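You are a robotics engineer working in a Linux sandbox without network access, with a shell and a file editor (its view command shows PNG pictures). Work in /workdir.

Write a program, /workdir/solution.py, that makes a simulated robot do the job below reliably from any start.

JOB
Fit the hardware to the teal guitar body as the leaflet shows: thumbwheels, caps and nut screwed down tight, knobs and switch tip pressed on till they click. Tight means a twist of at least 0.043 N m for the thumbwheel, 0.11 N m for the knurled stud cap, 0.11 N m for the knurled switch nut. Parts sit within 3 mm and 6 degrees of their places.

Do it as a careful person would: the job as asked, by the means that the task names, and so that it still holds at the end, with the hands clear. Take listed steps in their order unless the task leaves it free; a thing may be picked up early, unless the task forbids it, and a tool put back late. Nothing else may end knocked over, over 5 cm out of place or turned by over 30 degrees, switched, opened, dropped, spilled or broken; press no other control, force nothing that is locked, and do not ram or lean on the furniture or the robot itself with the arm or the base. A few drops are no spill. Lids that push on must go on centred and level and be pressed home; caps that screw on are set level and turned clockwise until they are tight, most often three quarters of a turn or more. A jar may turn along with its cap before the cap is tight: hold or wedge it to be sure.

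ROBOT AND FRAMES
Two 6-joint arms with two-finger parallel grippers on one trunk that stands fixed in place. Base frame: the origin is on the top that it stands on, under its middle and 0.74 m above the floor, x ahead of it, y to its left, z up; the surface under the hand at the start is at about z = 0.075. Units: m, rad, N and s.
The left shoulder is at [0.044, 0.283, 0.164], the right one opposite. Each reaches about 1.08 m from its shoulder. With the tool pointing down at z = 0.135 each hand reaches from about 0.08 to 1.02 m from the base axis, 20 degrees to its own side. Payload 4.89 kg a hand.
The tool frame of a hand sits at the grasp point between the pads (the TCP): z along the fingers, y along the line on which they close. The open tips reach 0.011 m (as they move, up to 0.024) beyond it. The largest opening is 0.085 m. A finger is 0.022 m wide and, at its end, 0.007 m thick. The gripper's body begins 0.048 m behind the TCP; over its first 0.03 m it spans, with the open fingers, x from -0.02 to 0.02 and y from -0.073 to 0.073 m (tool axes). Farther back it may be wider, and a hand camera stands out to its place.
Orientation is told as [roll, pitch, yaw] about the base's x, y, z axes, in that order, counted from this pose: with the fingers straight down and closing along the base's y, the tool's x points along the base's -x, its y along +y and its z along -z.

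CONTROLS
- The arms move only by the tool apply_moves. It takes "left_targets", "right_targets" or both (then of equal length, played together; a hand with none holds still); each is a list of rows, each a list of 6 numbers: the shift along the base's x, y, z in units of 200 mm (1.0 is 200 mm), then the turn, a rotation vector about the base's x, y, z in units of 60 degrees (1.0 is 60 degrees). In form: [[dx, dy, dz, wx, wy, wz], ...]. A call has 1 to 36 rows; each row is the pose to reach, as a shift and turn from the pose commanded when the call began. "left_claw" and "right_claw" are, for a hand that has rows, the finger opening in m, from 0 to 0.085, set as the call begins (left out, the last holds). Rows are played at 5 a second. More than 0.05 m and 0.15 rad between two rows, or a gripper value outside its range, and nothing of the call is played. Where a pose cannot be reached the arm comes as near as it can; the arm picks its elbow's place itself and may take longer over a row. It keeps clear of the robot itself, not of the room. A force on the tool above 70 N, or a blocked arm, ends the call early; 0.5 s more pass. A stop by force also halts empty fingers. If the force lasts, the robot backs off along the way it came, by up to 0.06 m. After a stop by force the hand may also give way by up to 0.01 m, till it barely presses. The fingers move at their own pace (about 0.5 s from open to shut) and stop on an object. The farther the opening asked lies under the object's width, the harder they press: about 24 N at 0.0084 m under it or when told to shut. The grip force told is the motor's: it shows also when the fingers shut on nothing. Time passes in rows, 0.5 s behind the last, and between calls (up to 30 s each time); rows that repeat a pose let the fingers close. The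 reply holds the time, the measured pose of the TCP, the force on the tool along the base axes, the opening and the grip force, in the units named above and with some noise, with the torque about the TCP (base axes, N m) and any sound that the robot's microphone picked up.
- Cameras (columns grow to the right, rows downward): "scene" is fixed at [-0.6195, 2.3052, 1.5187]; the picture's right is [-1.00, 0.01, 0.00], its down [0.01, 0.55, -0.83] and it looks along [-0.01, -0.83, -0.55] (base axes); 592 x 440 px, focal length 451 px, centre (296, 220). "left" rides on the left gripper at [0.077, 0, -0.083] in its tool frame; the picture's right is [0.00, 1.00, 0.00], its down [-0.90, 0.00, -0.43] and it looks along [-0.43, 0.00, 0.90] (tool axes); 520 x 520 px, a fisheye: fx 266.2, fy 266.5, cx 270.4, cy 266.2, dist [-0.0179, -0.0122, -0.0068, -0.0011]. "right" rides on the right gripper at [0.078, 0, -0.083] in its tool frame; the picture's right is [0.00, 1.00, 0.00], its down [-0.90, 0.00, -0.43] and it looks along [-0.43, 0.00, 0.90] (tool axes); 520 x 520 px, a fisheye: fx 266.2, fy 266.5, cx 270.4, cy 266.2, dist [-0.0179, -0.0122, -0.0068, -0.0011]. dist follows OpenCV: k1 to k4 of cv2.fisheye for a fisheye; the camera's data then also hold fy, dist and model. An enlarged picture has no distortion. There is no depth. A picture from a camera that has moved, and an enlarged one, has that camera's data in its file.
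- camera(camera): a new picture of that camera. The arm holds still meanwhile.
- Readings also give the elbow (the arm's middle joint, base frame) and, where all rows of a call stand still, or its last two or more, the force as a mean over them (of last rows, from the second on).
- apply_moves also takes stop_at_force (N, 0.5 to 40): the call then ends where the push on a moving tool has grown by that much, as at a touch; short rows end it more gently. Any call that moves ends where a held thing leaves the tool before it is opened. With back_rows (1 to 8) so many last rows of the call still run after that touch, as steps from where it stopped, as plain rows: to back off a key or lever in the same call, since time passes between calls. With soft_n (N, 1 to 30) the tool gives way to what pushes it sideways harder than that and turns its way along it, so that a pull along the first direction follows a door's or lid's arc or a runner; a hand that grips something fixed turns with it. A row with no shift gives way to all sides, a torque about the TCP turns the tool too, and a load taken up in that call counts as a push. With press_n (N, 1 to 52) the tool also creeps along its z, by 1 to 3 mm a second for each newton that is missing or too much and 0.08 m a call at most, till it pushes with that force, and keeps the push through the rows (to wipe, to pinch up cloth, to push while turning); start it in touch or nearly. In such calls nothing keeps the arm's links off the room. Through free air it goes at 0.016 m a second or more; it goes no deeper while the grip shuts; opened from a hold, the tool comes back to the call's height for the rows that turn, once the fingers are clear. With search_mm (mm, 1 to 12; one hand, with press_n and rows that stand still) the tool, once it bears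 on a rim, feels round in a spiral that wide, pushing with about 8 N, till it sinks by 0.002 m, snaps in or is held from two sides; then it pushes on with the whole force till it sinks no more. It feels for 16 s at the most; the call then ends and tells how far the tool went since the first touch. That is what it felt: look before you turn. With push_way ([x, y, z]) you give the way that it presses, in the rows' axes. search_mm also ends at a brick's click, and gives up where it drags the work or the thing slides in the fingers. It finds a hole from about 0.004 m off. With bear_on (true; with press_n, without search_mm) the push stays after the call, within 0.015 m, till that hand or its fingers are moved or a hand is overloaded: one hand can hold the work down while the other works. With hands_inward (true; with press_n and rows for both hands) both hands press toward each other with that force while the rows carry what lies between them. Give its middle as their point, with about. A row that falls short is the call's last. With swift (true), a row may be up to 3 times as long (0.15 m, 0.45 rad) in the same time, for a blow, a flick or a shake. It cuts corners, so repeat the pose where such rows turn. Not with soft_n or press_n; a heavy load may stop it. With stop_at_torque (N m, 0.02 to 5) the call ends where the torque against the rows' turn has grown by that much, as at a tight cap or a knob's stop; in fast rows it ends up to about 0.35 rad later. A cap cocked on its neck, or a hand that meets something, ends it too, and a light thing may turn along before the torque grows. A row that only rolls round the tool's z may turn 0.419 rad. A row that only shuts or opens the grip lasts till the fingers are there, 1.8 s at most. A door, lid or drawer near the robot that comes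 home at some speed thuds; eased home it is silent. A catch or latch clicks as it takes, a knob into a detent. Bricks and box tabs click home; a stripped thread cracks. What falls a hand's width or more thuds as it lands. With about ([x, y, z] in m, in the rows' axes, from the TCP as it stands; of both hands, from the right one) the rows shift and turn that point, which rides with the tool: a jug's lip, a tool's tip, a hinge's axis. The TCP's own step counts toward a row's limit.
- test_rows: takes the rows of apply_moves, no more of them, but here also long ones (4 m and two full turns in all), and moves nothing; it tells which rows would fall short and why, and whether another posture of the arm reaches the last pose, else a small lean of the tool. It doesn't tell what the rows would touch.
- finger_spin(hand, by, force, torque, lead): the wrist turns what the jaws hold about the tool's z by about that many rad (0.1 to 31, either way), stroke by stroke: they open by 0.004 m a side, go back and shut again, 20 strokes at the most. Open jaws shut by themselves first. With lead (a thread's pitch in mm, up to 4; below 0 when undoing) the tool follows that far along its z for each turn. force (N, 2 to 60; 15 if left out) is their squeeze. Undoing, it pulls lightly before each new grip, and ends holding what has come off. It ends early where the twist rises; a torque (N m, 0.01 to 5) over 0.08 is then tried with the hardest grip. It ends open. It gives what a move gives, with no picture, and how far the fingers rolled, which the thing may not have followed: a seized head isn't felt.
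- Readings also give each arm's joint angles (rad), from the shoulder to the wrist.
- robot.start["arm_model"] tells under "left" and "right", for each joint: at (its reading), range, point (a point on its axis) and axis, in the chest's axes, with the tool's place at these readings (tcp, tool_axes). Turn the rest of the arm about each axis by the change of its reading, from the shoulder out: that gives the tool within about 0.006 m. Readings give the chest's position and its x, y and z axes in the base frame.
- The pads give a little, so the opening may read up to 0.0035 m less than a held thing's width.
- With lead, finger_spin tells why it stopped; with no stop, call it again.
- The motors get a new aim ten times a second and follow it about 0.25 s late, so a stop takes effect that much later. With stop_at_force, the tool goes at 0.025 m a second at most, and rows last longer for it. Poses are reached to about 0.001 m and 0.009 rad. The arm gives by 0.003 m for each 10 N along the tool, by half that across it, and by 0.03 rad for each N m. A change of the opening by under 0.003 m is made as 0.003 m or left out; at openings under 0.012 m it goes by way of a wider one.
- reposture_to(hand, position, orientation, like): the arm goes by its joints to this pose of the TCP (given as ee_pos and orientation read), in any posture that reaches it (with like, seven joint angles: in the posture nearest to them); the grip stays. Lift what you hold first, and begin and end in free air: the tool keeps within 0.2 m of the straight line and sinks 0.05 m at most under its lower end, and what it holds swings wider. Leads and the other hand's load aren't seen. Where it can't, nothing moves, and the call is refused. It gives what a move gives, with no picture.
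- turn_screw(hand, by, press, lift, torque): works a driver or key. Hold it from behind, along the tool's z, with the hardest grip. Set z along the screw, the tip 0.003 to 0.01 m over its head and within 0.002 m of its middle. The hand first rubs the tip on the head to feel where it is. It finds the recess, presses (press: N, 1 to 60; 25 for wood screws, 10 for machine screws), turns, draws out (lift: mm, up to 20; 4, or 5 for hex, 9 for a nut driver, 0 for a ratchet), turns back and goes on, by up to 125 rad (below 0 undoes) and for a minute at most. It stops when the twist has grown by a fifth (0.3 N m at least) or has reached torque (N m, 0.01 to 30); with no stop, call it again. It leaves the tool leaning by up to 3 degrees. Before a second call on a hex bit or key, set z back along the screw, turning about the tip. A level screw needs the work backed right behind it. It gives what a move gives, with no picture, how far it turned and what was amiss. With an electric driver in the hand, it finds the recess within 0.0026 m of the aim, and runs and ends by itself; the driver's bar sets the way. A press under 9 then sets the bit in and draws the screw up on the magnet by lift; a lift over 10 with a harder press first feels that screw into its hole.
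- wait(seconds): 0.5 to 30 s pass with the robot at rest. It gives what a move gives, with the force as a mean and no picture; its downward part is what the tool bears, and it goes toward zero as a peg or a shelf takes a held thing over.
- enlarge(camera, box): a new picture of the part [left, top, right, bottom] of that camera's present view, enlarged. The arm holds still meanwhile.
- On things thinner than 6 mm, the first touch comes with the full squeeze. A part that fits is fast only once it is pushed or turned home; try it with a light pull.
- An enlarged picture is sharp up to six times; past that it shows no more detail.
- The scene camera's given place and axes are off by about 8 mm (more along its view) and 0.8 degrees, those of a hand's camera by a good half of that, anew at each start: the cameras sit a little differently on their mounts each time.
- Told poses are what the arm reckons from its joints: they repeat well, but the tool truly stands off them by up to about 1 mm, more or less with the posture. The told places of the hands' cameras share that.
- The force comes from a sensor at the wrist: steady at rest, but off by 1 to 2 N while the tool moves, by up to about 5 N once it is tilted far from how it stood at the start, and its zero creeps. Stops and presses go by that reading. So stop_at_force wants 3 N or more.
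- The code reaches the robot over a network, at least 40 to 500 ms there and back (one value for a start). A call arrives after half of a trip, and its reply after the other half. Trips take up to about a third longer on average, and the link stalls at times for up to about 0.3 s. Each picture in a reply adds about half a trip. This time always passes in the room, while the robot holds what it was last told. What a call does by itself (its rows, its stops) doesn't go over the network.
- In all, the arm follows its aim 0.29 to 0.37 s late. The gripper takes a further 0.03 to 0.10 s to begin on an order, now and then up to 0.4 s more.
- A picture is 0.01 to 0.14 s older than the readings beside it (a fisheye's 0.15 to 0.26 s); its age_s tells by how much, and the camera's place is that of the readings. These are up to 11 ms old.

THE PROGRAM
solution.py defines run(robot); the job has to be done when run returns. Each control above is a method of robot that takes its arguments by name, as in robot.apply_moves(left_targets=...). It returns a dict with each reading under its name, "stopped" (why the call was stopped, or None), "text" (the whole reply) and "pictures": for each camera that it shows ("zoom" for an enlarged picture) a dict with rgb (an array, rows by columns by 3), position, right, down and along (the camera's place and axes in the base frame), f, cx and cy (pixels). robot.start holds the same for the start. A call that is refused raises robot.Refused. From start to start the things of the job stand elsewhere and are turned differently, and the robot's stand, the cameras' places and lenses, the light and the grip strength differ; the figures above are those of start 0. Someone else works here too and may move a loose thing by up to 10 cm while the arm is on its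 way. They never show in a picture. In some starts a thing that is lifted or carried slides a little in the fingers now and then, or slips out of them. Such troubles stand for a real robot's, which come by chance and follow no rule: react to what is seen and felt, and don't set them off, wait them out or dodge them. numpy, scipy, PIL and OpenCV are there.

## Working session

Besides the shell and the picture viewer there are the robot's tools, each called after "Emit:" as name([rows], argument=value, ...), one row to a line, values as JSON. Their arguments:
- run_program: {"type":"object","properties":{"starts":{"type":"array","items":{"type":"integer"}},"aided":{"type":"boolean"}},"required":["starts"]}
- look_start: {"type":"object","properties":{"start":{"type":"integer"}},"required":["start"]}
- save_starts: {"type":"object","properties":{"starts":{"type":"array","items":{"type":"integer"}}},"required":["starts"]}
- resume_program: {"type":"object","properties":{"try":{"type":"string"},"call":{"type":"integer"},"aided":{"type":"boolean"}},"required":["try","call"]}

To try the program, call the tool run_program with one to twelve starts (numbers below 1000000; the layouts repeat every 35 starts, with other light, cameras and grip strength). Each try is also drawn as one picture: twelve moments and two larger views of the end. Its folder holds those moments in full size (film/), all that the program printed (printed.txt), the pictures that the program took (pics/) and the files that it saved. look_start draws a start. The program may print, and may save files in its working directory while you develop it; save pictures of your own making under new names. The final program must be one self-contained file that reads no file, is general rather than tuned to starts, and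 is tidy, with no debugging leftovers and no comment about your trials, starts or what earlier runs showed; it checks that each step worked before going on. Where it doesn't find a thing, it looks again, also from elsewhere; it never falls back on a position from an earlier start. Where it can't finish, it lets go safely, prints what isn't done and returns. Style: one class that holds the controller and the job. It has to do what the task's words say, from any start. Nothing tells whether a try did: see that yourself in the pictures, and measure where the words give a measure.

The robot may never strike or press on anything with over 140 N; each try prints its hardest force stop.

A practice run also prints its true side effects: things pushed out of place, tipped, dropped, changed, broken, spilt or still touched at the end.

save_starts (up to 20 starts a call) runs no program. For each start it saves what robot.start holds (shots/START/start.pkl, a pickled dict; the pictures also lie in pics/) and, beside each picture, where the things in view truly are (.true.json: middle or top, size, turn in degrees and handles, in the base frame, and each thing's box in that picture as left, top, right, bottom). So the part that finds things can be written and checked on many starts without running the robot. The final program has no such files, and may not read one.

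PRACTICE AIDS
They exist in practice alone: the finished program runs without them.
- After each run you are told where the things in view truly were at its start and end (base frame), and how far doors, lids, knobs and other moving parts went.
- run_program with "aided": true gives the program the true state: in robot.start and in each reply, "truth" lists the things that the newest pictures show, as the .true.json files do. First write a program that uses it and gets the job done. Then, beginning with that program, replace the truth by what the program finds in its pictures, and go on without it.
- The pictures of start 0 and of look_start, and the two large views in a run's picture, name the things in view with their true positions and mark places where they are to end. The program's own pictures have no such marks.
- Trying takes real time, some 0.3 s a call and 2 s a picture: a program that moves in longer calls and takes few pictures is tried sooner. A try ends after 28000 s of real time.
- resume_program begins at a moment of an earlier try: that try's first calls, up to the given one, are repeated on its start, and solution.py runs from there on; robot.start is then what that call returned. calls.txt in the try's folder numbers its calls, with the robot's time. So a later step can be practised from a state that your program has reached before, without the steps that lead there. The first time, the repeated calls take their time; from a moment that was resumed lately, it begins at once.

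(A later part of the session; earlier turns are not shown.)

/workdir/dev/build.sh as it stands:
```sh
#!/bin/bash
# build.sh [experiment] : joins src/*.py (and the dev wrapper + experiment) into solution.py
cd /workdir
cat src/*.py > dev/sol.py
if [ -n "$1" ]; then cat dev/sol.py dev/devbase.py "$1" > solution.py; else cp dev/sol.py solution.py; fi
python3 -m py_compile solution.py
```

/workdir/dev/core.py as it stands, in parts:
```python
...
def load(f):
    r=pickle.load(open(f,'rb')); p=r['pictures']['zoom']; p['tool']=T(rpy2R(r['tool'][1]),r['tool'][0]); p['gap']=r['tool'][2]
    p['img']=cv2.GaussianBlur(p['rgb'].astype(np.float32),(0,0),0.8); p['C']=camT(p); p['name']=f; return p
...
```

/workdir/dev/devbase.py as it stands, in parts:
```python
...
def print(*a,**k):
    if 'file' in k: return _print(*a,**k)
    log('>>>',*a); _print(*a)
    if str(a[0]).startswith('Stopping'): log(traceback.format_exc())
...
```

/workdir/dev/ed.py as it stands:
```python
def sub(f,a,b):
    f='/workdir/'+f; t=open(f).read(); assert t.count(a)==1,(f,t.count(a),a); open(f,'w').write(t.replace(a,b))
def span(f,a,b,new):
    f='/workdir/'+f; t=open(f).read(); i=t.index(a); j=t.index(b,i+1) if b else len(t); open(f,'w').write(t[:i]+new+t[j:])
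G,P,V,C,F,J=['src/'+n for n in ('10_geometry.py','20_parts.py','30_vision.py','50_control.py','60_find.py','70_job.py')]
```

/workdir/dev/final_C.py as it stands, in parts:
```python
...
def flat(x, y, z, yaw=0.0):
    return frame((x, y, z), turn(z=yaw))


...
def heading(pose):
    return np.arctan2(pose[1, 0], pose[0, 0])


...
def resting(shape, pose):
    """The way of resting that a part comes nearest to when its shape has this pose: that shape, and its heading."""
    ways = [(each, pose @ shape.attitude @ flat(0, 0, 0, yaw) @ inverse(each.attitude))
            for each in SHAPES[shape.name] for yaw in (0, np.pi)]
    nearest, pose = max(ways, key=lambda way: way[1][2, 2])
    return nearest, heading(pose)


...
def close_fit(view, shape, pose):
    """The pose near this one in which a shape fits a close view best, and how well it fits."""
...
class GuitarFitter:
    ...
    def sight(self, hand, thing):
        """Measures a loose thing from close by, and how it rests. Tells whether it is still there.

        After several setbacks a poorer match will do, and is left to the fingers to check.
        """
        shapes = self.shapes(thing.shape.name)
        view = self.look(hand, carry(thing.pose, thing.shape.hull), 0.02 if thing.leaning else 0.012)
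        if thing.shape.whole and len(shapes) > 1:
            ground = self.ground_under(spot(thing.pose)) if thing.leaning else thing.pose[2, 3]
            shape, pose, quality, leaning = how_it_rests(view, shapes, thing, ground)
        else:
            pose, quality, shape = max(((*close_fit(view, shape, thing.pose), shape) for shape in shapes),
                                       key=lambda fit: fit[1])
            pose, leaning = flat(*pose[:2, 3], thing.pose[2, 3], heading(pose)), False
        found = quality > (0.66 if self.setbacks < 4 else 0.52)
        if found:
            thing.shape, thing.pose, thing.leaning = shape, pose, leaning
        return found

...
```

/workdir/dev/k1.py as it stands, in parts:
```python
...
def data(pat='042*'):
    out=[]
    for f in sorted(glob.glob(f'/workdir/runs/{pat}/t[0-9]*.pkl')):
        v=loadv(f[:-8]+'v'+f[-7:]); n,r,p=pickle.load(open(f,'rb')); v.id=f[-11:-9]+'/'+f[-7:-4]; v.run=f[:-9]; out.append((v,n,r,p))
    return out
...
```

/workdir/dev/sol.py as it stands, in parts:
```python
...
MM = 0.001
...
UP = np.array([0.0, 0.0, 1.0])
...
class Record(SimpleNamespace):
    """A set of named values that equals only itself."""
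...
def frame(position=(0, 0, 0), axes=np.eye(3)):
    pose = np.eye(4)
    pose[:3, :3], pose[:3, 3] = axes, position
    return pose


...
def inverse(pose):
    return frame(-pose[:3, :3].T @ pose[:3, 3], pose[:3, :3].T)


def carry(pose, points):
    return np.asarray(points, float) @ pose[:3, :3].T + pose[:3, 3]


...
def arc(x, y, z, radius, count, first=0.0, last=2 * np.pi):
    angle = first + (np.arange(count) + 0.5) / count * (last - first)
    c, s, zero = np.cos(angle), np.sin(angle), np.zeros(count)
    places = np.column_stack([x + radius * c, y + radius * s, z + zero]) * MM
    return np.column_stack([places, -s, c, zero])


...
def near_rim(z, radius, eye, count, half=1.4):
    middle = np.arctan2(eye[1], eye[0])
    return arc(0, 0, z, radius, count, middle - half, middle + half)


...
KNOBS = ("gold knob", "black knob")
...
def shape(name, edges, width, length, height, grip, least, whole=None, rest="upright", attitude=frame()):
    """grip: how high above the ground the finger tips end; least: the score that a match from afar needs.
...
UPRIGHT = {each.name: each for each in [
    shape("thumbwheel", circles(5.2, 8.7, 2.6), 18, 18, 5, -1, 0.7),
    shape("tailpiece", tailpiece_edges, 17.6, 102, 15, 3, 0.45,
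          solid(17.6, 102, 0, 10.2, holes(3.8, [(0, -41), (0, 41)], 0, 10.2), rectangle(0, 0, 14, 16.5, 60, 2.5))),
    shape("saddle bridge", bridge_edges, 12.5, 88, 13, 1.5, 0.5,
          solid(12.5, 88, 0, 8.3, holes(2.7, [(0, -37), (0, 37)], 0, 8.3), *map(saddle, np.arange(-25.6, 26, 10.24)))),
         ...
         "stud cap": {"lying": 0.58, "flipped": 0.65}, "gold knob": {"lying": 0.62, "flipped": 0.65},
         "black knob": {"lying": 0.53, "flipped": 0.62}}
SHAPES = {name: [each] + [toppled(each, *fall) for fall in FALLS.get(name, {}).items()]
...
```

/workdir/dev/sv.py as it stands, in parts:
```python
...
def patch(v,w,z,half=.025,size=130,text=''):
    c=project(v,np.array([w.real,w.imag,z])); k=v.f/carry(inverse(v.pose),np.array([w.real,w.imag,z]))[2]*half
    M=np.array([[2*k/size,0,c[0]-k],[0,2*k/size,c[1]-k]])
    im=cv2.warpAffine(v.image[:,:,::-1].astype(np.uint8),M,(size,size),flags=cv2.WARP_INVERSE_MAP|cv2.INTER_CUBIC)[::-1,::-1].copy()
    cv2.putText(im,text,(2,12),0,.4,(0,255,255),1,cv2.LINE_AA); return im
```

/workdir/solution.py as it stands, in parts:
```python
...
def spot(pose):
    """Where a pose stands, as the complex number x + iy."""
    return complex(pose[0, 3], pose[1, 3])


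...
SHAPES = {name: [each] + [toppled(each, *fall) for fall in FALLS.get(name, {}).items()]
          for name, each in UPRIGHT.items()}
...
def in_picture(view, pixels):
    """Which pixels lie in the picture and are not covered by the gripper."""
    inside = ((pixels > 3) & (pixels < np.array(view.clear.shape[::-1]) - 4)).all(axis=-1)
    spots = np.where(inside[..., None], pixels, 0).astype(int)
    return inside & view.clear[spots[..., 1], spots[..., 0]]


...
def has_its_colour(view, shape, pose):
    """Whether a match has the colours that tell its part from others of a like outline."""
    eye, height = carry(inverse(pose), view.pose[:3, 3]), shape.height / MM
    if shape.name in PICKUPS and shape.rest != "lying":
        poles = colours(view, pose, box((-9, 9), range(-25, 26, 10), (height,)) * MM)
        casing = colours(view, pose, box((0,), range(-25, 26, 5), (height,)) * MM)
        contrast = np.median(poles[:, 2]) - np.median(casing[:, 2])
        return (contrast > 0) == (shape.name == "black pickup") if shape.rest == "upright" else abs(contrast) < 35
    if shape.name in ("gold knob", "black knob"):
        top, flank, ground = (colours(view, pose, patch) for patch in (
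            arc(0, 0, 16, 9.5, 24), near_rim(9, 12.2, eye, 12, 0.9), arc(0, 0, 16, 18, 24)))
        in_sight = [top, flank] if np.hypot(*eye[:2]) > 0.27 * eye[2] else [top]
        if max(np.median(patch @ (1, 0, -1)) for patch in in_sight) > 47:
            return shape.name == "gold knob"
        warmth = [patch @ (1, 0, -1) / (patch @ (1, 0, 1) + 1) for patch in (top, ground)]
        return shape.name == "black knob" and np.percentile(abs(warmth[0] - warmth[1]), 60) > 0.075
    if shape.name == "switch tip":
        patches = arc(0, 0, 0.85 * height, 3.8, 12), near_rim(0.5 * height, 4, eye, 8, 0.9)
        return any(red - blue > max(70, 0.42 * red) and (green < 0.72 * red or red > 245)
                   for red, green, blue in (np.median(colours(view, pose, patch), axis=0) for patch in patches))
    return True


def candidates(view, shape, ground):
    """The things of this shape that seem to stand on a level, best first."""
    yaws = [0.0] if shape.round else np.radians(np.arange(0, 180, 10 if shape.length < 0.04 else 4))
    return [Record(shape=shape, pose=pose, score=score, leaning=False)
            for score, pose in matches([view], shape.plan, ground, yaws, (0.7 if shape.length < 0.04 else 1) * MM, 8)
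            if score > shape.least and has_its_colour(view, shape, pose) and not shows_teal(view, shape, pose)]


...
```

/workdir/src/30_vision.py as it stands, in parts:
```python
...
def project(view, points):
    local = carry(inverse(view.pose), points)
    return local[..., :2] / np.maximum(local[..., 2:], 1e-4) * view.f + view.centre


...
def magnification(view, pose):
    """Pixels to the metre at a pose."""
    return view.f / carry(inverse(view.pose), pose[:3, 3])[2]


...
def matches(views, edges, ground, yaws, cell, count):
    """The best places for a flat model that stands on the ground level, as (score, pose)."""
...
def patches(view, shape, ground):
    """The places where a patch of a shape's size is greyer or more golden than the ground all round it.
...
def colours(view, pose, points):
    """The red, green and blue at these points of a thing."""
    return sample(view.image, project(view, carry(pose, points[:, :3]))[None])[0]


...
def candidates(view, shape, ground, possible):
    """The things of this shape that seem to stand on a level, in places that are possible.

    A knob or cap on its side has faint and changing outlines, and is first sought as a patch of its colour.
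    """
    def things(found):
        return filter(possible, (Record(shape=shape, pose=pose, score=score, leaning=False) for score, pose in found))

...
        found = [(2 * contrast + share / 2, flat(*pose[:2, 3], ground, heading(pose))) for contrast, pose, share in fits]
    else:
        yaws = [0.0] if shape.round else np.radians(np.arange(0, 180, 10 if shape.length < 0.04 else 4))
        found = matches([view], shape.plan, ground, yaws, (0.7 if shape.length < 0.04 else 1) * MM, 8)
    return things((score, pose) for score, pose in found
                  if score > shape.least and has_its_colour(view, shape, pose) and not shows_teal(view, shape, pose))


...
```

```bash
cd /workdir/dev && python3 - <<'E'
from ed import *
sub(P,'"black knob": {"lying": 0.53, "flipped": 0.62}','"black knob": {"lying": 0.52, "flipped": 0.58}')
sub(V,'''        fits = [(patch.score, *close_fit(view, shape, patch.pose)) for patch in things(patches(view, shape, ground))]
        found = [(2 * contrast + share / 2, flat(*pose[:2, 3], ground, heading(pose))) for contrast, pose, share in fits]
''','''        fits = [(patch.score, *close_fit(view, shape, patch.pose)) for patch in things(patches(view, shape, ground))]
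        found = [(2 * contrast + share / 2, flat(*pose[:2, 3], ground, heading(pose)))
                 for contrast, pose, share in fits]
''')
sub(F,'''        After several setbacks a poorer match will do, and is left to the fingers to check.''','''        After several setbacks a poorer match will do, and is left to the fingers to check. An upright
        cap's one circle fits too easily, and counts for less against its other ways of resting.''')
E
cd .. && dev/build.sh && awk 'length>120{print FILENAME": "FNR": "length}' solution.py; python3 -m pyflakes solution.py 2>&1 | head; diff dev/final_C.py solution.py; cp solution.py dev/final_D.py; md5sum solution.py; head -30 dev/t8.py
```

```text
python3.13: No module named pyflakes
290a291
> KNOBS = ("gold knob", "black knob")
316,318c317,329
< def tip_edges(eye):
<     outline = lathed((0, 5), (12.9, 5), (15, 3))(eye)
<     return np.vstack([outline, arc(0, 0, 0, 2.1, 20)]) if eye[2] < -0.5 * np.hypot(*eye[:2]) else outline
---
> def bored(profile, bore, inlay=0, glance=0.25):
>     """The model of a turned part from all sides: its outline, the bore in its foot and the inlay in its top.
> 
>     These two show where their face is seen more steeply than at a glance.
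>     """
>     outline, top = lathed(*profile), profile[-1][0]
> 
>     def model(eye):
>         least = glance * np.hypot(*eye[:2])
>         faces = [(0, bore, -eye[2]), (top, inlay, eye[2] - top * MM)]
>         return np.vstack([outline(eye)] + [arc(0, 0, z, radius, int(16 + 2 * radius))
>                                            for z, radius, steepness in faces if radius and steepness > least])
>     return model
352c363
<     edges = placed(upright.whole or upright.edges, attitude)
---
>     edges = placed(upright.whole or TURNED[upright.name], attitude)
367a379,381
> TURNED = {"switch tip": bored([(0, 5), (12.9, 5), (15, 3)], 2.1, glance=0.5),
>           "stud cap": bored([(0, 7.7), (11.2, 7.7), (12, 7)], 3),
>           **dict.fromkeys(KNOBS, bored([(0, 12.1), (15.2, 12.1), (16.1, 11.3)], 3.1, 7))}
382,384c396,397
<     shape("switch tip", tip_edges, 10, 10, 15, 4, 0.55),
<     shape("gold knob", knob_edges, 25, 25, 16, 4, 0.58),
<     shape("black knob", knob_edges, 25, 25, 16, 4, 0.58)]}
---
>     shape("switch tip", TURNED["switch tip"], 10, 10, 15, 4, 0.55),
>     *(shape(name, knob_edges, 25, 25, 16, 4, 0.58) for name in KNOBS)]}
388c401,403
<          **dict.fromkeys(PICKUPS, {"lying": 0.7, "flipped": 0.5, "aside": 0.5})}
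---
>          **dict.fromkeys(PICKUPS, {"lying": 0.7, "flipped": 0.5, "aside": 0.5}),
>          "stud cap": {"lying": 0.58, "flipped": 0.65}, "gold knob": {"lying": 0.62, "flipped": 0.65},
>          "black knob": {"lying": 0.52, "flipped": 0.58}}
714a730,749
> def patches(view, shape, ground):
>     """The places where a patch of a shape's size is greyer or more golden than the ground all round it.
> 
>     Each is given as (contrast, pose).
>     """
>     level, cell, near = ground + shape.height / 2, shape.width / 12, np.ones((11, 11))
>     low, high = footprint(view, level)
>     image, shown = top_view(view, level, low, high, cell)
>     red, green, blue = np.moveaxis(image + 10, 2, 0)
>     if shape.name == "gold knob":
>         tint = np.clip(blue / np.minimum(red, 1.3 * green), 0.35, 0.6)
>     else:
>         tint = np.minimum(abs(np.log(red / green) - 0.02), 0.25)
>     ring = np.round(arc(0, 0, 0, 11, 12)[:, :2] / MM).astype(int)
>     outer = np.sort([np.roll(cv2.GaussianBlur(tint, (0, 0), 1.2), way, (0, 1)) for way in ring], axis=0)[2]
>     contrast = (outer - cv2.GaussianBlur(tint, (0, 0), 2.2)) * cv2.erode(shown.astype(np.uint8), near)
>     return [(contrast[row, column], flat(low[0] + column * cell, low[1] + row * cell, ground))
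>             for row, column in np.argwhere((contrast == cv2.dilate(contrast, near)) & (contrast > 0.07))]
> 
> 
738c773,776
<     if shape.name in ("gold knob", "black knob"):
---
>     if shape.name in KNOBS and shape.rest == "lying":
>         red, green, blue = np.median(colours(view, pose, box(range(-6, 7, 2), (-4, 0, 4), (23,)) * MM), axis=0)
>         return blue < 0.55 * red if shape.name == "gold knob" else blue > 0.75 * red > 0.6 * green and green < 170
>     if shape.name in KNOBS:
747c785
<         patches = arc(0, 0, 0.85 * height, 3.8, 12), near_rim(0.5 * height, 4, eye, 8, 0.9)
---
>         spots = arc(0, 0, 0.85 * height, 3.8, 12), near_rim(0.5 * height, 4, eye, 8, 0.9)
749c787
<                    for red, green, blue in (np.median(colours(view, pose, patch), axis=0) for patch in patches))
---
>                    for red, green, blue in (np.median(colours(view, pose, patch), axis=0) for patch in spots))
753,758c791,807
< def candidates(view, shape, ground):
<     """The things of this shape that seem to stand on a level, best first."""
<     yaws = [0.0] if shape.round else np.radians(np.arange(0, 180, 10 if shape.length < 0.04 else 4))
<     return [Record(shape=shape, pose=pose, score=score, leaning=False)
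<             for score, pose in matches([view], shape.plan, ground, yaws, (0.7 if shape.length < 0.04 else 1) * MM, 8)
<             if score > shape.least and has_its_colour(view, shape, pose) and not shows_teal(view, shape, pose)]
---
> def candidates(view, shape, ground, possible):
>     """The things of this shape that seem to stand on a level, in places that are possible.
> 
>     A knob or cap on its side has faint and changing outlines, and is first sought as a patch of its colour.
>     """
>     def things(found):
>         return filter(possible, (Record(shape=shape, pose=pose, score=score, leaning=False) for score, pose in found))
> 
>     if shape.rest == "lying" and shape.name in ("stud cap", *KNOBS):
>         fits = [(patch.score, *close_fit(view, shape, patch.pose)) for patch in things(patches(view, shape, ground))]
>         found = [(2 * contrast + share / 2, flat(*pose[:2, 3], ground, heading(pose)))
>                  for contrast, pose, share in fits]
>     else:
>         yaws = [0.0] if shape.round else np.radians(np.arange(0, 180, 10 if shape.length < 0.04 else 4))
>         found = matches([view], shape.plan, ground, yaws, (0.7 if shape.length < 0.04 else 1) * MM, 8)
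>     return things((score, pose) for score, pose in found
>                   if score > shape.least and has_its_colour(view, shape, pose) and not shows_teal(view, shape, pose))
1288c1337
<                 for thing in (thing for view in views for thing in candidates(view, shape, level)):
---
>                 for thing in (thing for view in views for thing in candidates(view, shape, level, self.may_lie_there)):
1293c1342
<                     things += [thing] * bool(thing.score > shape.least and self.may_lie_there(thing))
---
>                     things += [thing] * bool(thing.score > shape.least)
1325c1374,1375
<         After several setbacks a poorer match will do, and is left to the fingers to check.
---
>         After several setbacks a poorer match will do, and is left to the fingers to check. An upright
>         cap's one circle fits too easily, and counts for less against its other ways of resting.
1334c1384
<                                        key=lambda fit: fit[1])
---
>                                        key=lambda fit: fit[1] - 0.08 * (fit[2] is UPRIGHT["stud cap"]))
8dcfb5b81a81ea23e039a64ca55cd485  solution.py
from sv import *
import time,sys
only=sys.argv[1] if len(sys.argv)>1 else ''
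for name,s,V in surveys():
    if only not in name: continue
    g=mk(); t0=time.time(); ok=g.find_body(V)
    if not ok: print(s,'no body'); continue
    g.shelf=shelf_front(V,g.outline().real.max()-.01,g.body[1,3]); g.kit=kit_corner(V,g.shelf,g.outline().imag.min()-.02); g.take_stock(V,len(sys.argv)>2)
    o=[]
    for t in sorted(g.loose,key=lambda t:t.shape.name):
        m=[u for u in truth(s) if abs(u[1]-spot(t.pose))<.005 and u[0]==t.shape.name]
        o.append('%s%s%.0f'%(''.join(w[0] for w in t.shape.name.split()),'' if m else '!',100*t.score))
    print(name[:3],s,len(V),'sh %.3f'%(g.shelf-g.body[0,3]),'kit %.3f %.3f'%tuple(g.kit-g.body[:2,3]) if g.kit is not None else None,len(g.loose),' '.join(o),'%.0fs'%(time.time()-t0))
```

Emit:
run_program(starts=[31,32,33,34])

```text
start 31: the program ran to its end; ended at 2240 s after 834 calls; force stops 0; side effects: none; picture: runs/044_start31/film.png
truly, at the start (base frame, m): black pickup middle [0.582, 0.339, 0.013], turned 129.0 degrees; pickup ring middle [0.434, 0.496, 0.004], turned 120.0 degrees; silver pickup middle [0.485, 0.362, 0.013], turned 177.0 degrees; pickup ring middle [0.311, 0.331, 0.004], turned -2.0 degrees; saddle bridge middle [0.325, 0.451, 0.007], turned -41.0 degrees; tailpiece middle [0.223, 0.337, 0.008], turned 47.0 degrees; round switch plate middle [0.509, -0.209, 0.018], turned -91.0 degrees; thumbwheel middle [0.569, -0.21, 0.02], turned -91.0 degrees; knurled stud cap middle [0.331, -0.309, 0.006], turned -133.0 degrees; thumbwheel middle [0.568, -0.27, 0.02], turned -91.0 degrees; knurled stud cap middle [0.457, -0.338, 0.006], turned 49.0 degrees; knurled switch nut middle [0.508, -0.269, 0.02], turned -91.0 degrees; switch tip middle [0.522, -0.355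, 0.005], turned 48.0 degrees; gold control knob middle [0.229, -0.054, 0.008], turned 131.0 degrees; gold control knob middle [0.205, -0.318, 0.008], turned -163.0 degrees; black control knob middle [0.434, -0.28, 0.008], turned -6.0 degrees
truly, at the end (base frame, m): black pickup middle [0.448, -0.031, 0.043], turned 91.0 degrees; pickup ring middle [0.448, 0.063, 0.046], turned 91.0 degrees; silver pickup middle [0.447, 0.064, 0.043], turned 91.0 degrees; pickup ring middle [0.449, -0.031, 0.046], turned -89.0 degrees; saddle bridge middle [0.447, 0.114, 0.058], turned -89.0 degrees; tailpiece middle [0.446, 0.164, 0.052], turned 91.0 degrees; round switch plate middle [0.531, -0.091, 0.043], turned -175.0 degrees; thumbwheel middle [0.484, 0.114, 0.049], turned -47.0 degrees; knurled stud cap middle [0.406, 0.164, 0.061], turned -99.0 degrees; thumbwheel middle [0.41, 0.114, 0.049], turned -43.0 degrees; knurled stud cap middle [0.488, 0.164, 0.061], turned 170.0 degrees; knurled switch nut middle [0.532, -0.091, 0.047], turned -71.0 degrees; switch tip middle [0.532, -0.091, 0.063], turned 30.0 degrees; gold control knob middle [0.358, 0.077, 0.053], turned 122.0 degrees; gold control knob middle [0.329, 0.125, 0.053], turned -148.0 degrees; black control knob middle [0.351, 0.173, 0.053], turned 46.0 degrees
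Trying again: the fingers did not get round the switch tip.
All parts are fitted.

start 32: the program ran to its end; ended at 3380 s after 1602 calls; force stops 0; side effects: none; picture: runs/044_start32/film.png
truly, at the start (base frame, m): black pickup middle [0.538, 0.291, 0.013], turned -55.0 degrees; pickup ring middle [0.384, 0.316, 0.004], turned 22.0 degrees; silver pickup middle [0.506, 0.433, 0.013], turned -174.0 degrees; pickup ring middle [0.369, 0.428, 0.004], turned -61.0 degrees; saddle bridge middle [0.167, 0.078, 0.007], turned 31.0 degrees; tailpiece middle [0.189, 0.41, 0.008], turned -4.0 degrees; round switch plate middle [0.479, -0.293, 0.018], turned -98.0 degrees; thumbwheel middle [0.538, -0.301, 0.02], turned -98.0 degrees; knurled stud cap middle [0.391, -0.352, 0.006], turned 66.0 degrees; thumbwheel middle [0.53, -0.36, 0.02], turned -98.0 degrees; knurled stud cap middle [0.322, -0.281, 0.006], turned 11.0 degrees; knurled switch nut middle [0.471, -0.352, 0.02], turned -98.0 degrees; switch tip middle [0.365, -0.291, 0.005], turned -115.0 degrees; gold control knob middle [0.169, -0.391, 0.008], turned -32.0 degrees; gold control knob middle [0.254, -0.3, 0.008], turned -130.0 degrees; black control knob middle [0.198, -0.131, 0.008], turned -99.0 degrees
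truly, at the end (base frame, m): black pickup middle [0.398, -0.079, 0.043], turned -89.0 degrees; pickup ring middle [0.399, -0.079, 0.046], turned 91.0 degrees; silver pickup middle [0.397, 0.015, 0.043], turned 91.0 degrees; pickup ring middle [0.398, 0.015, 0.046], turned -89.0 degrees; saddle bridge middle [0.397, 0.065, 0.058], turned 91.0 degrees; tailpiece middle [0.397, 0.115, 0.052], turned 91.0 degrees; round switch plate middle [0.482, -0.14, 0.043], turned 80.0 degrees; thumbwheel middle [0.36, 0.065, 0.049], turned -50.0 degrees; knurled stud cap middle [0.437, 0.116, 0.061], turned 109.0 degrees; thumbwheel middle [0.434, 0.066, 0.049], turned -38.0 degrees; knurled stud cap middle [0.355, 0.115, 0.061], turned 42.0 degrees; knurled switch nut middle [0.481, -0.14, 0.047], turned -68.0 degrees; switch tip middle [0.481, -0.14, 0.063], turned -152.0 degrees; gold control knob middle [0.307, 0.029, 0.053], turned 0.0 degrees; gold control knob middle [0.279, 0.076, 0.053], turned -54.0 degrees; black control knob middle [0.198, -0.131, 0.008], turned -99.0 degrees
Trying again: the fingers did not get round the gold knob.
Trying again: the black knob is not where it was seen.
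Trying again: the black knob is not where it was seen.
Trying again: the black knob is not where it was seen.
Trying again: the black knob is not where it was seen.
Trying again: the black knob is not where it was seen.
Trying again: the black knob is not where it was seen.
Trying again: the black knob is not where it was seen.
Trying again: the black knob is not where it was seen.
Trying again: the black knob is not where it was seen.
Trying again: the black knob is not where it was seen.
Trying again: the black knob is not where it was seen.
Trying again: the black knob is not where it was seen.
Trying again: the black knob is not where it was seen.
Trying again: the black knob is not where it was seen.
Trying again: the black knob is not where it was seen.
Trying again: the black knob is not where it was seen.
Stopping: the black knob could not be fitted.
Not done: black knob, black knob.

start 33: the program ran to its end; ended at 2206 s after 849 calls; force stops 0; side effects: none; picture: runs/044_start33/film.png
truly, at the start (base frame, m): black pickup middle [0.573, 0.369, 0.013], turned -84.0 degrees; pickup ring middle [0.334, 0.457, 0.004], turned 29.0 degrees; silver pickup middle [0.35, 0.332, 0.013], turned -155.0 degrees; pickup ring middle [0.47, 0.374, 0.004], turned -55.0 degrees; saddle bridge middle [0.23, 0.24, 0.007], turned 97.0 degrees; tailpiece middle [0.234, 0.407, 0.008], turned 161.0 degrees; round switch plate middle [0.508, -0.267, 0.018], turned -87.0 degrees; thumbwheel middle [0.568, -0.263, 0.02], turned -87.0 degrees; knurled stud cap middle [0.34, -0.207, 0.006], turned -83.0 degrees; thumbwheel middle [0.572, -0.323, 0.02], turned -87.0 degrees; knurled stud cap middle [0.182, -0.296, 0.006], turned 115.0 degrees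; knurled switch nut middle [0.512, -0.326, 0.02], turned -87.0 degrees; switch tip middle [0.273, -0.304, 0.005], turned -49.0 degrees; gold control knob middle [0.234, -0.245, 0.008], turned -14.0 degrees; gold control knob middle [0.365, -0.309, 0.008], turned 30.0 degrees; black control knob middle [0.407, -0.237, 0.008], turned -92.0 degrees
truly, at the end (base frame, m): black pickup middle [0.449, -0.031, 0.043], turned -89.0 degrees; pickup ring middle [0.446, 0.065, 0.046], turned -89.0 degrees; silver pickup middle [0.447, 0.064, 0.043], turned -89.0 degrees; pickup ring middle [0.45, -0.031, 0.046], turned -89.0 degrees; saddle bridge middle [0.446, 0.113, 0.058], turned 91.0 degrees; tailpiece middle [0.445, 0.163, 0.052], turned 90.0 degrees; round switch plate middle [0.53, -0.092, 0.043], turned 105.0 degrees; thumbwheel middle [0.409, 0.113, 0.049], turned -39.0 degrees; knurled stud cap middle [0.404, 0.163, 0.061], turned -68.0 degrees; thumbwheel middle [0.483, 0.114, 0.049], turned -42.0 degrees; knurled stud cap middle [0.486, 0.164, 0.061], turned 127.0 degrees; knurled switch nut middle [0.531, -0.091, 0.047], turned -14.0 degrees; switch tip middle [0.531, -0.091, 0.063], turned -113.0 degrees; gold control knob middle [0.328, 0.124, 0.053], turned 19.0 degrees; gold control knob middle [0.357, 0.076, 0.053], turned 76.0 degrees; black control knob middle [0.377, 0.218, 0.053], turned -39.0 degrees
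Trying again: the fingers did not get round the silver pickup.
All parts are fitted.

start 34: the program ran to its end; ended at 2217 s after 836 calls; force stops 0; side effects: none; picture: runs/044_start34/film.png
truly, at the start (base frame, m): black pickup middle [0.572, 0.44, 0.013], turned 41.0 degrees; pickup ring middle [0.52, 0.332, 0.004], turned -87.0 degrees; silver pickup middle [0.413, 0.393, 0.013], turned -98.0 degrees; pickup ring middle [0.322, 0.495, 0.004], turned 19.0 degrees; saddle bridge middle [0.189, 0.284, 0.007], turned -126.0 degrees; tailpiece middle [0.333, 0.335, 0.008], turned -162.0 degrees; round switch plate middle [0.514, -0.267, 0.018], turned -83.0 degrees; thumbwheel middle [0.573, -0.26, 0.02], turned -83.0 degrees; knurled stud cap middle [0.387, -0.362, 0.006], turned 11.0 degrees; thumbwheel middle [0.581, -0.319, 0.02], turned -83.0 degrees; knurled stud cap middle [0.411, -0.195, 0.006], turned 176.0 degrees; knurled switch nut middle [0.521, -0.327, 0.02], turned -83.0 degrees; switch tip middle [0.321, -0.238, 0.005], turned -29.0 degrees; gold control knob middle [0.312, -0.294, 0.008], turned 134.0 degrees; gold control knob middle [0.217, -0.089, 0.008], turned -178.0 degrees; black control knob middle [0.215, 0.064, 0.008], turned 76.0 degrees
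truly, at the end (base frame, m): black pickup middle [0.448, -0.03, 0.043], turned -90.0 degrees; pickup ring middle [0.448, 0.065, 0.046], turned -89.0 degrees; silver pickup middle [0.448, 0.065, 0.043], turned -89.0 degrees; pickup ring middle [0.448, -0.03, 0.046], turned -90.0 degrees; saddle bridge middle [0.447, 0.115, 0.058], turned -89.0 degrees; tailpiece middle [0.446, 0.164, 0.052], turned -90.0 degrees; round switch plate middle [0.531, -0.091, 0.043], turned -61.0 degrees; thumbwheel middle [0.484, 0.115, 0.049], turned -38.0 degrees; knurled stud cap middle [0.488, 0.165, 0.061], turned 129.0 degrees; thumbwheel middle [0.41, 0.115, 0.049], turned -36.0 degrees; knurled stud cap middle [0.406, 0.165, 0.061], turned -170.0 degrees; knurled switch nut middle [0.53, -0.091, 0.047], turned -11.0 degrees; switch tip middle [0.53, -0.091, 0.062], turned 174.0 degrees; gold control knob middle [0.357, 0.078, 0.053], turned -180.0 degrees; gold control knob middle [0.329, 0.126, 0.053], turned -176.0 degrees; black control knob middle [0.351, 0.174, 0.053], turned 112.0 degrees
Trying again: the fingers did not get round the gold knob.
All parts are fitted.
```

```bash
cd /workdir && python3 - <<'E'
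import glob,json,re,cv2,numpy as np
n=lambda f:int(re.findall(r'(\d+)_zoom',f)[0])
fs=sorted(glob.glob('runs/044_start32/pics/*_zoom.json'),key=n)
sel=[]
for f in fs:
    j=json.load(open(f))
    if n(f)>800 and j['position'][2]<0.22: sel.append((f,j))
ims=[];S=200;W=7
for f,j in sel[:35]:
    im=cv2.resize(cv2.imread(f[:-5]+'.png'),(S,S)); cv2.putText(im,str(n(f))+' %.2f %.2f %.2f'%tuple(j['position']),(2,14),0,.45,(0,255,255),1); ims.append(im)
while len(ims)%W: ims.append(np.zeros_like(ims[0]))
cv2.imwrite('pics/m.png',np.vstack([np.hstack(ims[i:i+W]) for i in range(0,len(ims),W)]))
print([n(f) for f,j in sel])
E
```

```text
[803, 822, 827, 833, 834, 849, 867, 926, 944, 1003, 1020, 1181, 1198, 1258, 1275, 1335, 1352, 1513, 1530, 1589, 1606]
```

View /workdir/pics/m.png

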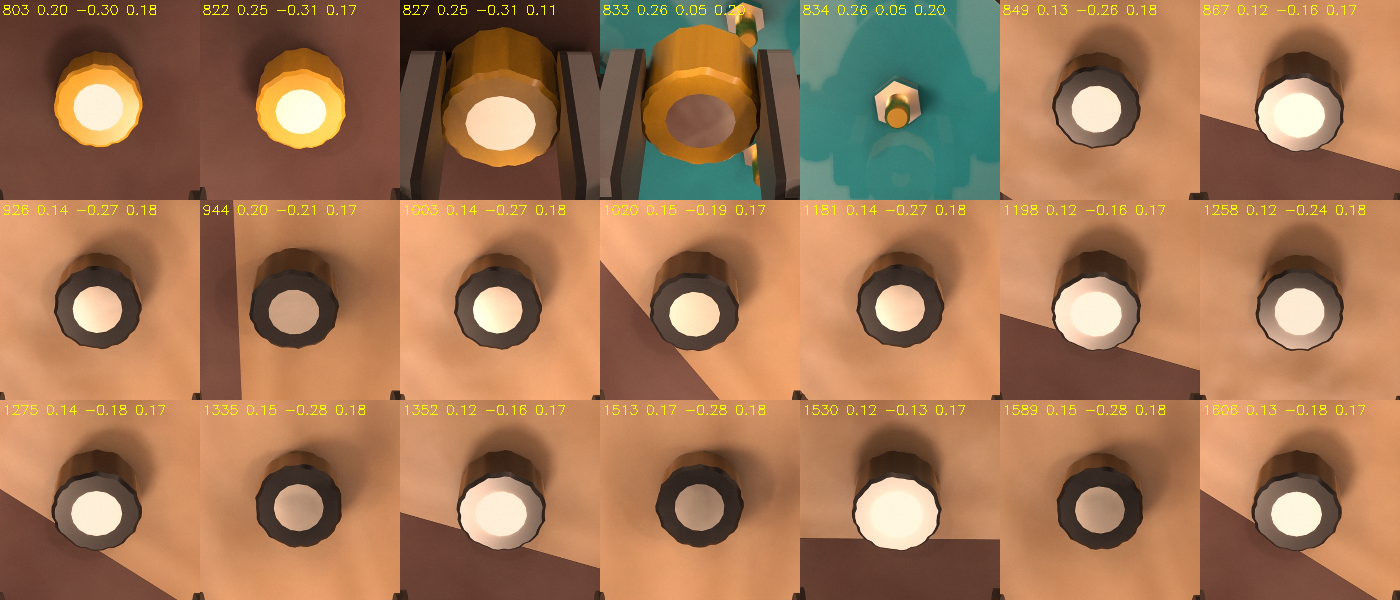

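View /workdir/runs/044_start32/film.png

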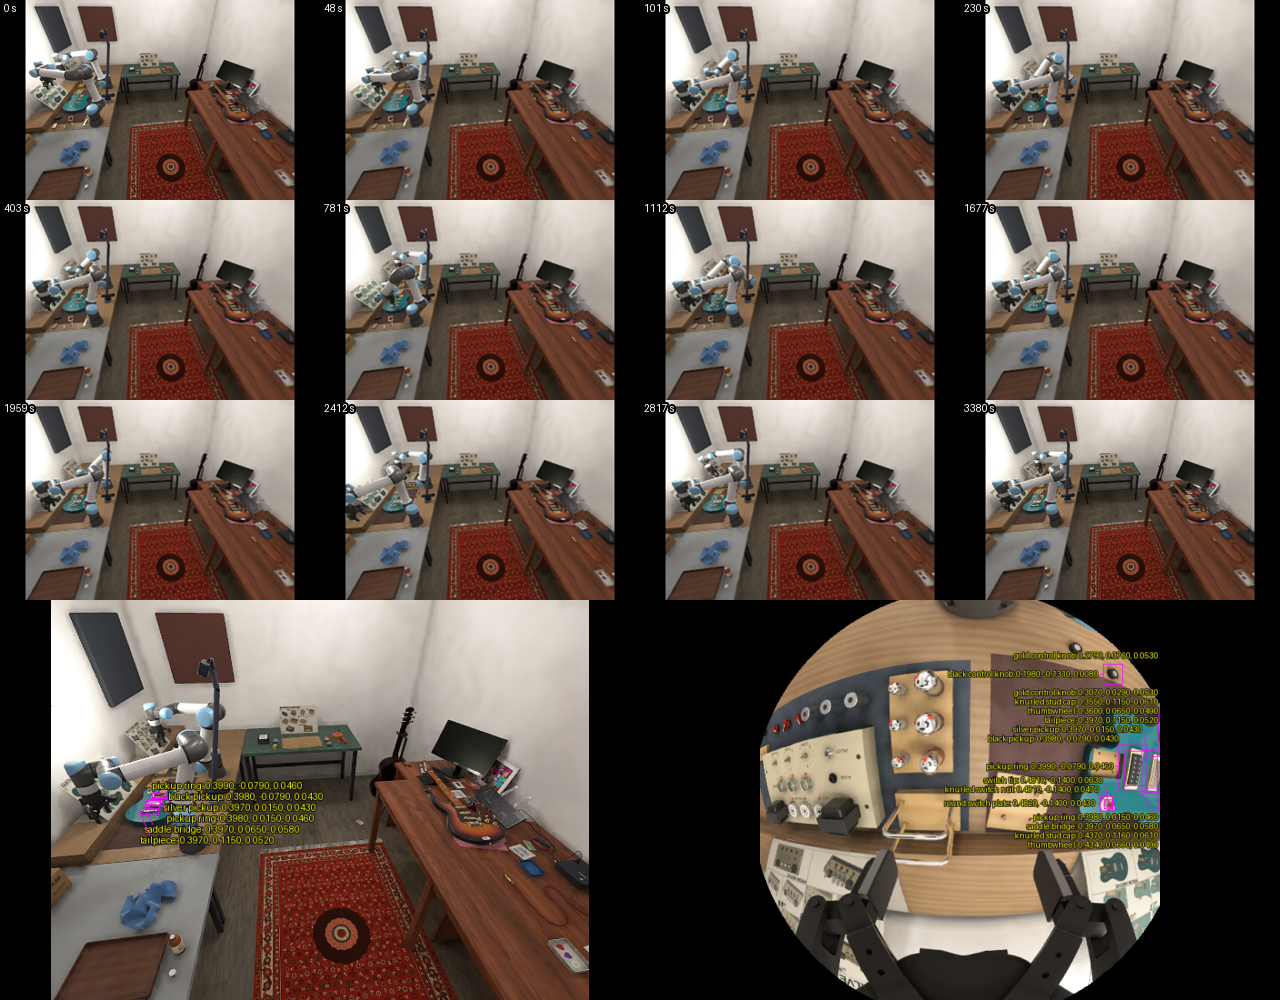

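```bash
cd /workdir/dev && cat sv.py | head -30; cat > k6.py <<'E'
from k1 import *
import json,re,os,time
from multiprocessing import Pool
sol.has_its_colour=lambda *a:True
s=UPRIGHT['gold knob']
def jv(f):
    j=json.load(open(f+'.json')); im=cv2.imread(f+'.png')
    return Record(image=cv2.GaussianBlur(im[...,::-1].astype(np.float32),(0,0),0.8),f=j['f'],centre=np.array([j['cx'],j['cy']]),pose=frame(j['position'],np.column_stack([j['right'],j['down'],j['along']])),clear=np.ones(im.shape[:2],bool))
def feats(v,p):
    eye=carry(inverse(p),v.pose[:3,3])
    top,fl,gr=(colours(v,p,x) for x in (arc(0,0,16,9.5,24),near_rim(9,12.2,eye,12,0.9),arc(0,0,16,18,24)))
    w=[x@(1,0,-1)/(x@(1,0,1)+1) for x in (top,gr)]
    u=project(v,carry(p,UP*0.012)); r=int(magnification(v,p)*0.02)+2
    crop=cv2.resize(cv2.getRectSubPix(v.image[...,::-1].astype(np.uint8),(2*r,2*r),tuple(map(float,u))),(48,48))
    return dict(top=top,fl=fl,gr=gr,obl=np.hypot(*eye[:2])/eye[2],warm=np.percentile(abs(w[0]-w[1]),60),crop=crop)
def one(run):
    out=[]
    n=lambda f:int(re.findall(r'(\d+)_zoom',f)[0])
    fs=sorted(glob.glob(run+'/pics/*_zoom.json'),key=n)
    if not fs: return out
    k=0
    for i,f in enumerate(fs):
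        z=json.load(open(f))['position'][2]
        far=z>0.3
        if far and (i>24 or k>=7): continue
        if not far and not (0.14<z<0.2 and i>len(fs)*0.72) and not ('044_start32' in f and 0.14<z<0.2 and n(f)>840): continue
        v=jv(f[:-5])
        if far:
            if abs(v.pose[1,3])>0.45 and v.pose[1,3]>0: continue
            k+=1
            for sc,p in matches([v],s.plan,0,[0.0],0.7*MM,6):
                if sc>0.66: out.append(dict(feats(v,p),run=run,id=n(f),far=True,q=sc))
        else:
            ray=v.pose[:3,2]; c=v.pose[:3,3]+ray*(0.008-v.pose[2,3])/ray[2]
            p,q=close_fit(v,s,flat(c[0],c[1],0))
            if q>0.72: out.append(dict(feats(v,p),run=run,id=n(f),far=False,q=q))
    return out
if __name__=='__main__':
    runs=sorted(glob.glob('/workdir/runs/0[234]*_start*'),reverse=True); runs=[r for r in runs if r.split('/')[-1][:3] in ('044','041','036','035','034','033','032','030','029')]
    with Pool(2) as P: R=sum(P.map(one,runs,1),[])
    pickle.dump(R,open('/tmp/knobs.pkl','wb')); print(len(runs),len(R))
E
time timeout 100 python3 k6.py && cat > k7.py <<'E'
import pickle,numpy as np,cv2
R=pickle.load(open('/tmp/knobs.pkl','rb'))
for r in R:
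    P=[r['top'],r['fl']] if r['obl']>0.27 else [r['top']]
    r['rb']=max(np.median(p@(1,0,-1)) for p in P); r['gb']=max(np.median(p@(0,1,-1)) for p in P)
R.sort(key=lambda r:r['gb']); ims=[]
for r in R:
    im=np.vstack([r['crop'],np.zeros((12,48,3),np.uint8)]); cv2.putText(im,'%d %d'%(r['gb'],r['rb']),(0,58),0,.33,(0,255,255) if r['far'] else (255,255,255),1); ims.append(im)
W=32
while len(ims)%W: ims.append(np.zeros_like(ims[0]))
cv2.imwrite('/workdir/pics/m.png',np.vstack([np.hstack(ims[i:i+W]) for i in range(0,len(ims),W)]))
print([(r['id'],int(r['rb']),int(r['gb']),round(float(r['warm']),2)) for r in R if '044_start32' in r['run']])
E
python3 k7.py
```

```text
from vw import *
from t1 import mk
from layouts import LAY
def surveys():
    for r in sorted(glob.glob('/workdir/runs/012_*')+glob.glob('/workdir/runs/014_*')+glob.glob('/workdir/runs/017_*')+glob.glob('/workdir/runs/0[2-9]*')+glob.glob('/workdir/runs/01[89]*')):
        s=int(r.split('start')[1])
        if not os.path.exists(r+'/v001.pkl'): continue
        V=[]
        for n in range(1,40):
            if not os.path.exists(f'{r}/v{n:03d}.pkl'): break
            v=lv(r,n)
            if '012_' in r:
                if n>6: V.append(v)
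            elif v.tag=='scan': V.append(v)
            elif V and v.tag!='cal': break
        if V: yield r.split('/')[-1],s%35,V
def truth(s):
    return [(n,complex(x,y),np.radians(w)) for n,x,y,w in LAY[s][2]] if s in LAY else []
def patch(v,w,z,half=.025,size=130,text=''):
    c=project(v,np.array([w.real,w.imag,z])); k=v.f/carry(inverse(v.pose),np.array([w.real,w.imag,z]))[2]*half
    M=np.array([[2*k/size,0,c[0]-k],[0,2*k/size,c[1]-k]])
    im=cv2.warpAffine(v.image[:,:,::-1].astype(np.uint8),M,(size,size),flags=cv2.WARP_INVERSE_MAP|cv2.INTER_CUBIC)[::-1,::-1].copy()
    cv2.putText(im,text,(2,12),0,.4,(0,255,255),1,cv2.LINE_AA); return im
36 194
[(1275, 50, 20, 0.17), (849, 50, 20, 0.17), (1606, 51, 20, 0.16), (1258, 51, 20, 0.18), (1020, 53, 21, 0.17), (1352, 55, 22, 0.18), (1198, 52, 23, 0.19), (867, 51, 24, 0.2), (18, 86, 42, 0.19), (18, 128, 57, 0.22), (18, 135, 68, 0.14)]
real	0m32.309s
user	0m49.497s
sys	0m2.777s
```

View /workdir/pics/m.png

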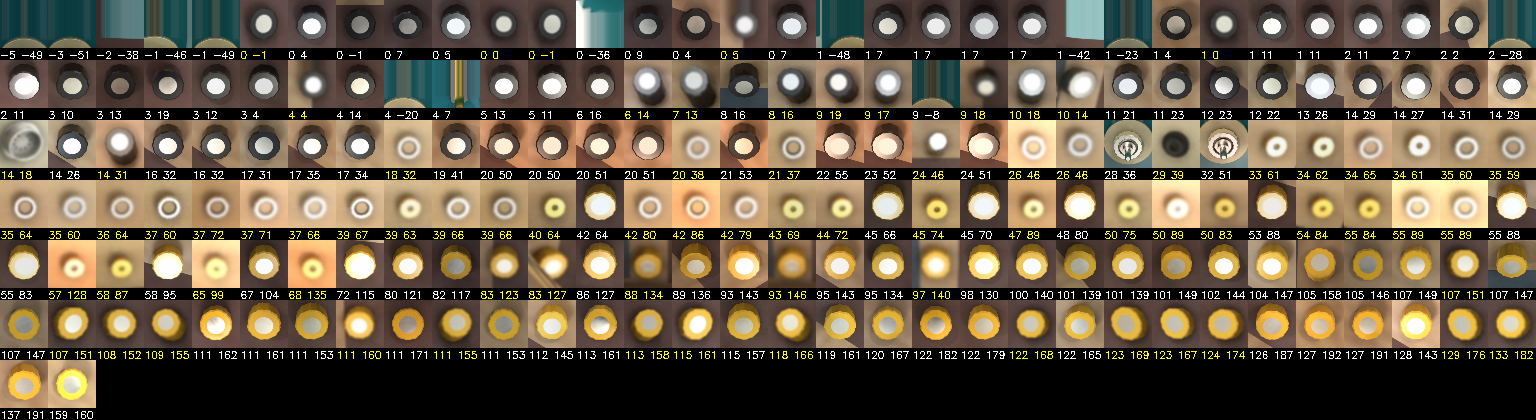

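```bash
cd /workdir/dev && python3 - <<'E'
from ed import *
sub(V,'''        if max(np.median(patch @ (1, 0, -1)) for patch in in_sight) > 47:
            return shape.name == "gold knob"
        warmth = [patch @ (1, 0, -1) / (patch @ (1, 0, 1) + 1) for patch in (top, ground)]
        return shape.name == "black knob" and np.percentile(abs(warmth[0] - warmth[1]), 60) > 0.075
''','''        yellowness = max(np.median(patch @ (0, 1, -1)) for patch in in_sight)
        if shape.name == "gold knob":
            return yellowness > 32
        warmth = [patch @ (1, 0, -1) / (patch @ (1, 0, 1) + 1) for patch in (top, ground)]
        return yellowness < 38 and np.percentile(abs(warmth[0] - warmth[1]), 60) > 0.075
''')
sub(V,'''        return blue < 0.55 * red if shape.name == "gold knob" else blue > 0.75 * red > 0.6 * green and green < 170
''','''        return green - blue > 45 if shape.name == "gold knob" else green < min(blue + 30, 1.25 * red, 170)
''')
sub(V,"- 0.02), 0.25)","- 0.02), 0.35)")
E
cd .. && dev/build.sh && cp solution.py dev/final_E.py && md5sum solution.py && cd dev && cat > k8.py <<'E'
from k6 import *
import importlib; importlib.reload(sol)
for k in (849,867,926,944,1003,1020,1198,1258,1335,1530,1589,803,822):
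    v=jv(f'/workdir/runs/044_start32/pics/{k}_zoom'); ray=v.pose[:3,2]
    c=v.tool=None; 
    m=matches([v],s.plan,0,[0.0],0.7*MM,1)[0][1]
    print(k,[round(sol.close_fit(v,sol.UPRIGHT[n],m)[1],2) for n in KNOBS])
for v,n,r,p in data():
    if r=='lying' and n=='black knob' and v.tag=='scan' and in_picture(v,project(v,carry(p,s.hull))).all():
        print(v.id,[(round(float(t.score),2),bool(abs(spot(t.pose)-spot(p))<0.012)) for t in sol.candidates(v,sol.SHAPES[n][1],0,lambda t:abs(spot(t.pose)-spot(p))<0.06)])
R=pickle.load(open('/tmp/knobs.pkl','rb'))
print('black warmth',sorted(round(float(r['warm']),3) for r in R if not r['far'] and max(np.median(r['top']@(0,1,-1)),np.median(r['fl']@(0,1,-1)))<30)[:22])
E
timeout 40 python3 k8.py
```

```text
e120173b642308bfff5438b5aed09c62  solution.py
849 [np.float64(0.0), np.float64(0.79)]
867 [np.float64(0.0), np.float64(0.76)]
926 [np.float64(0.0), np.float64(0.68)]
944 [np.float64(0.0), np.float64(0.69)]
1003 [np.float64(0.0), np.float64(0.72)]
1020 [np.float64(0.0), np.float64(0.76)]
1198 [np.float64(0.0), np.float64(0.78)]
1258 [np.float64(0.0), np.float64(0.81)]
1335 [np.float64(0.0), np.float64(0.71)]
1530 [np.float64(0.0), np.float64(0.63)]
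1589 [np.float64(0.0), np.float64(0.68)]
803 [np.float64(0.82), np.float64(0.0)]
822 [np.float64(0.81), np.float64(0.0)]
27/027 [(0.8, True)]
27/028 [(0.83, True)]
29/023 [(0.58, False), (0.79, True)]
29/024 [(0.74, True)]
t3/023 [(0.7, True)]
t3/024 [(0.6, True)]
30/023 [(0.71, True)]
30/024 [(0.64, True)]
black warmth [0.097, 0.113, 0.138, 0.139, 0.143, 0.145, 0.146, 0.149, 0.15, 0.15, 0.15, 0.151, 0.155, 0.157, 0.157, 0.157, 0.159, 0.159, 0.161, 0.161, 0.162, 0.164]
```

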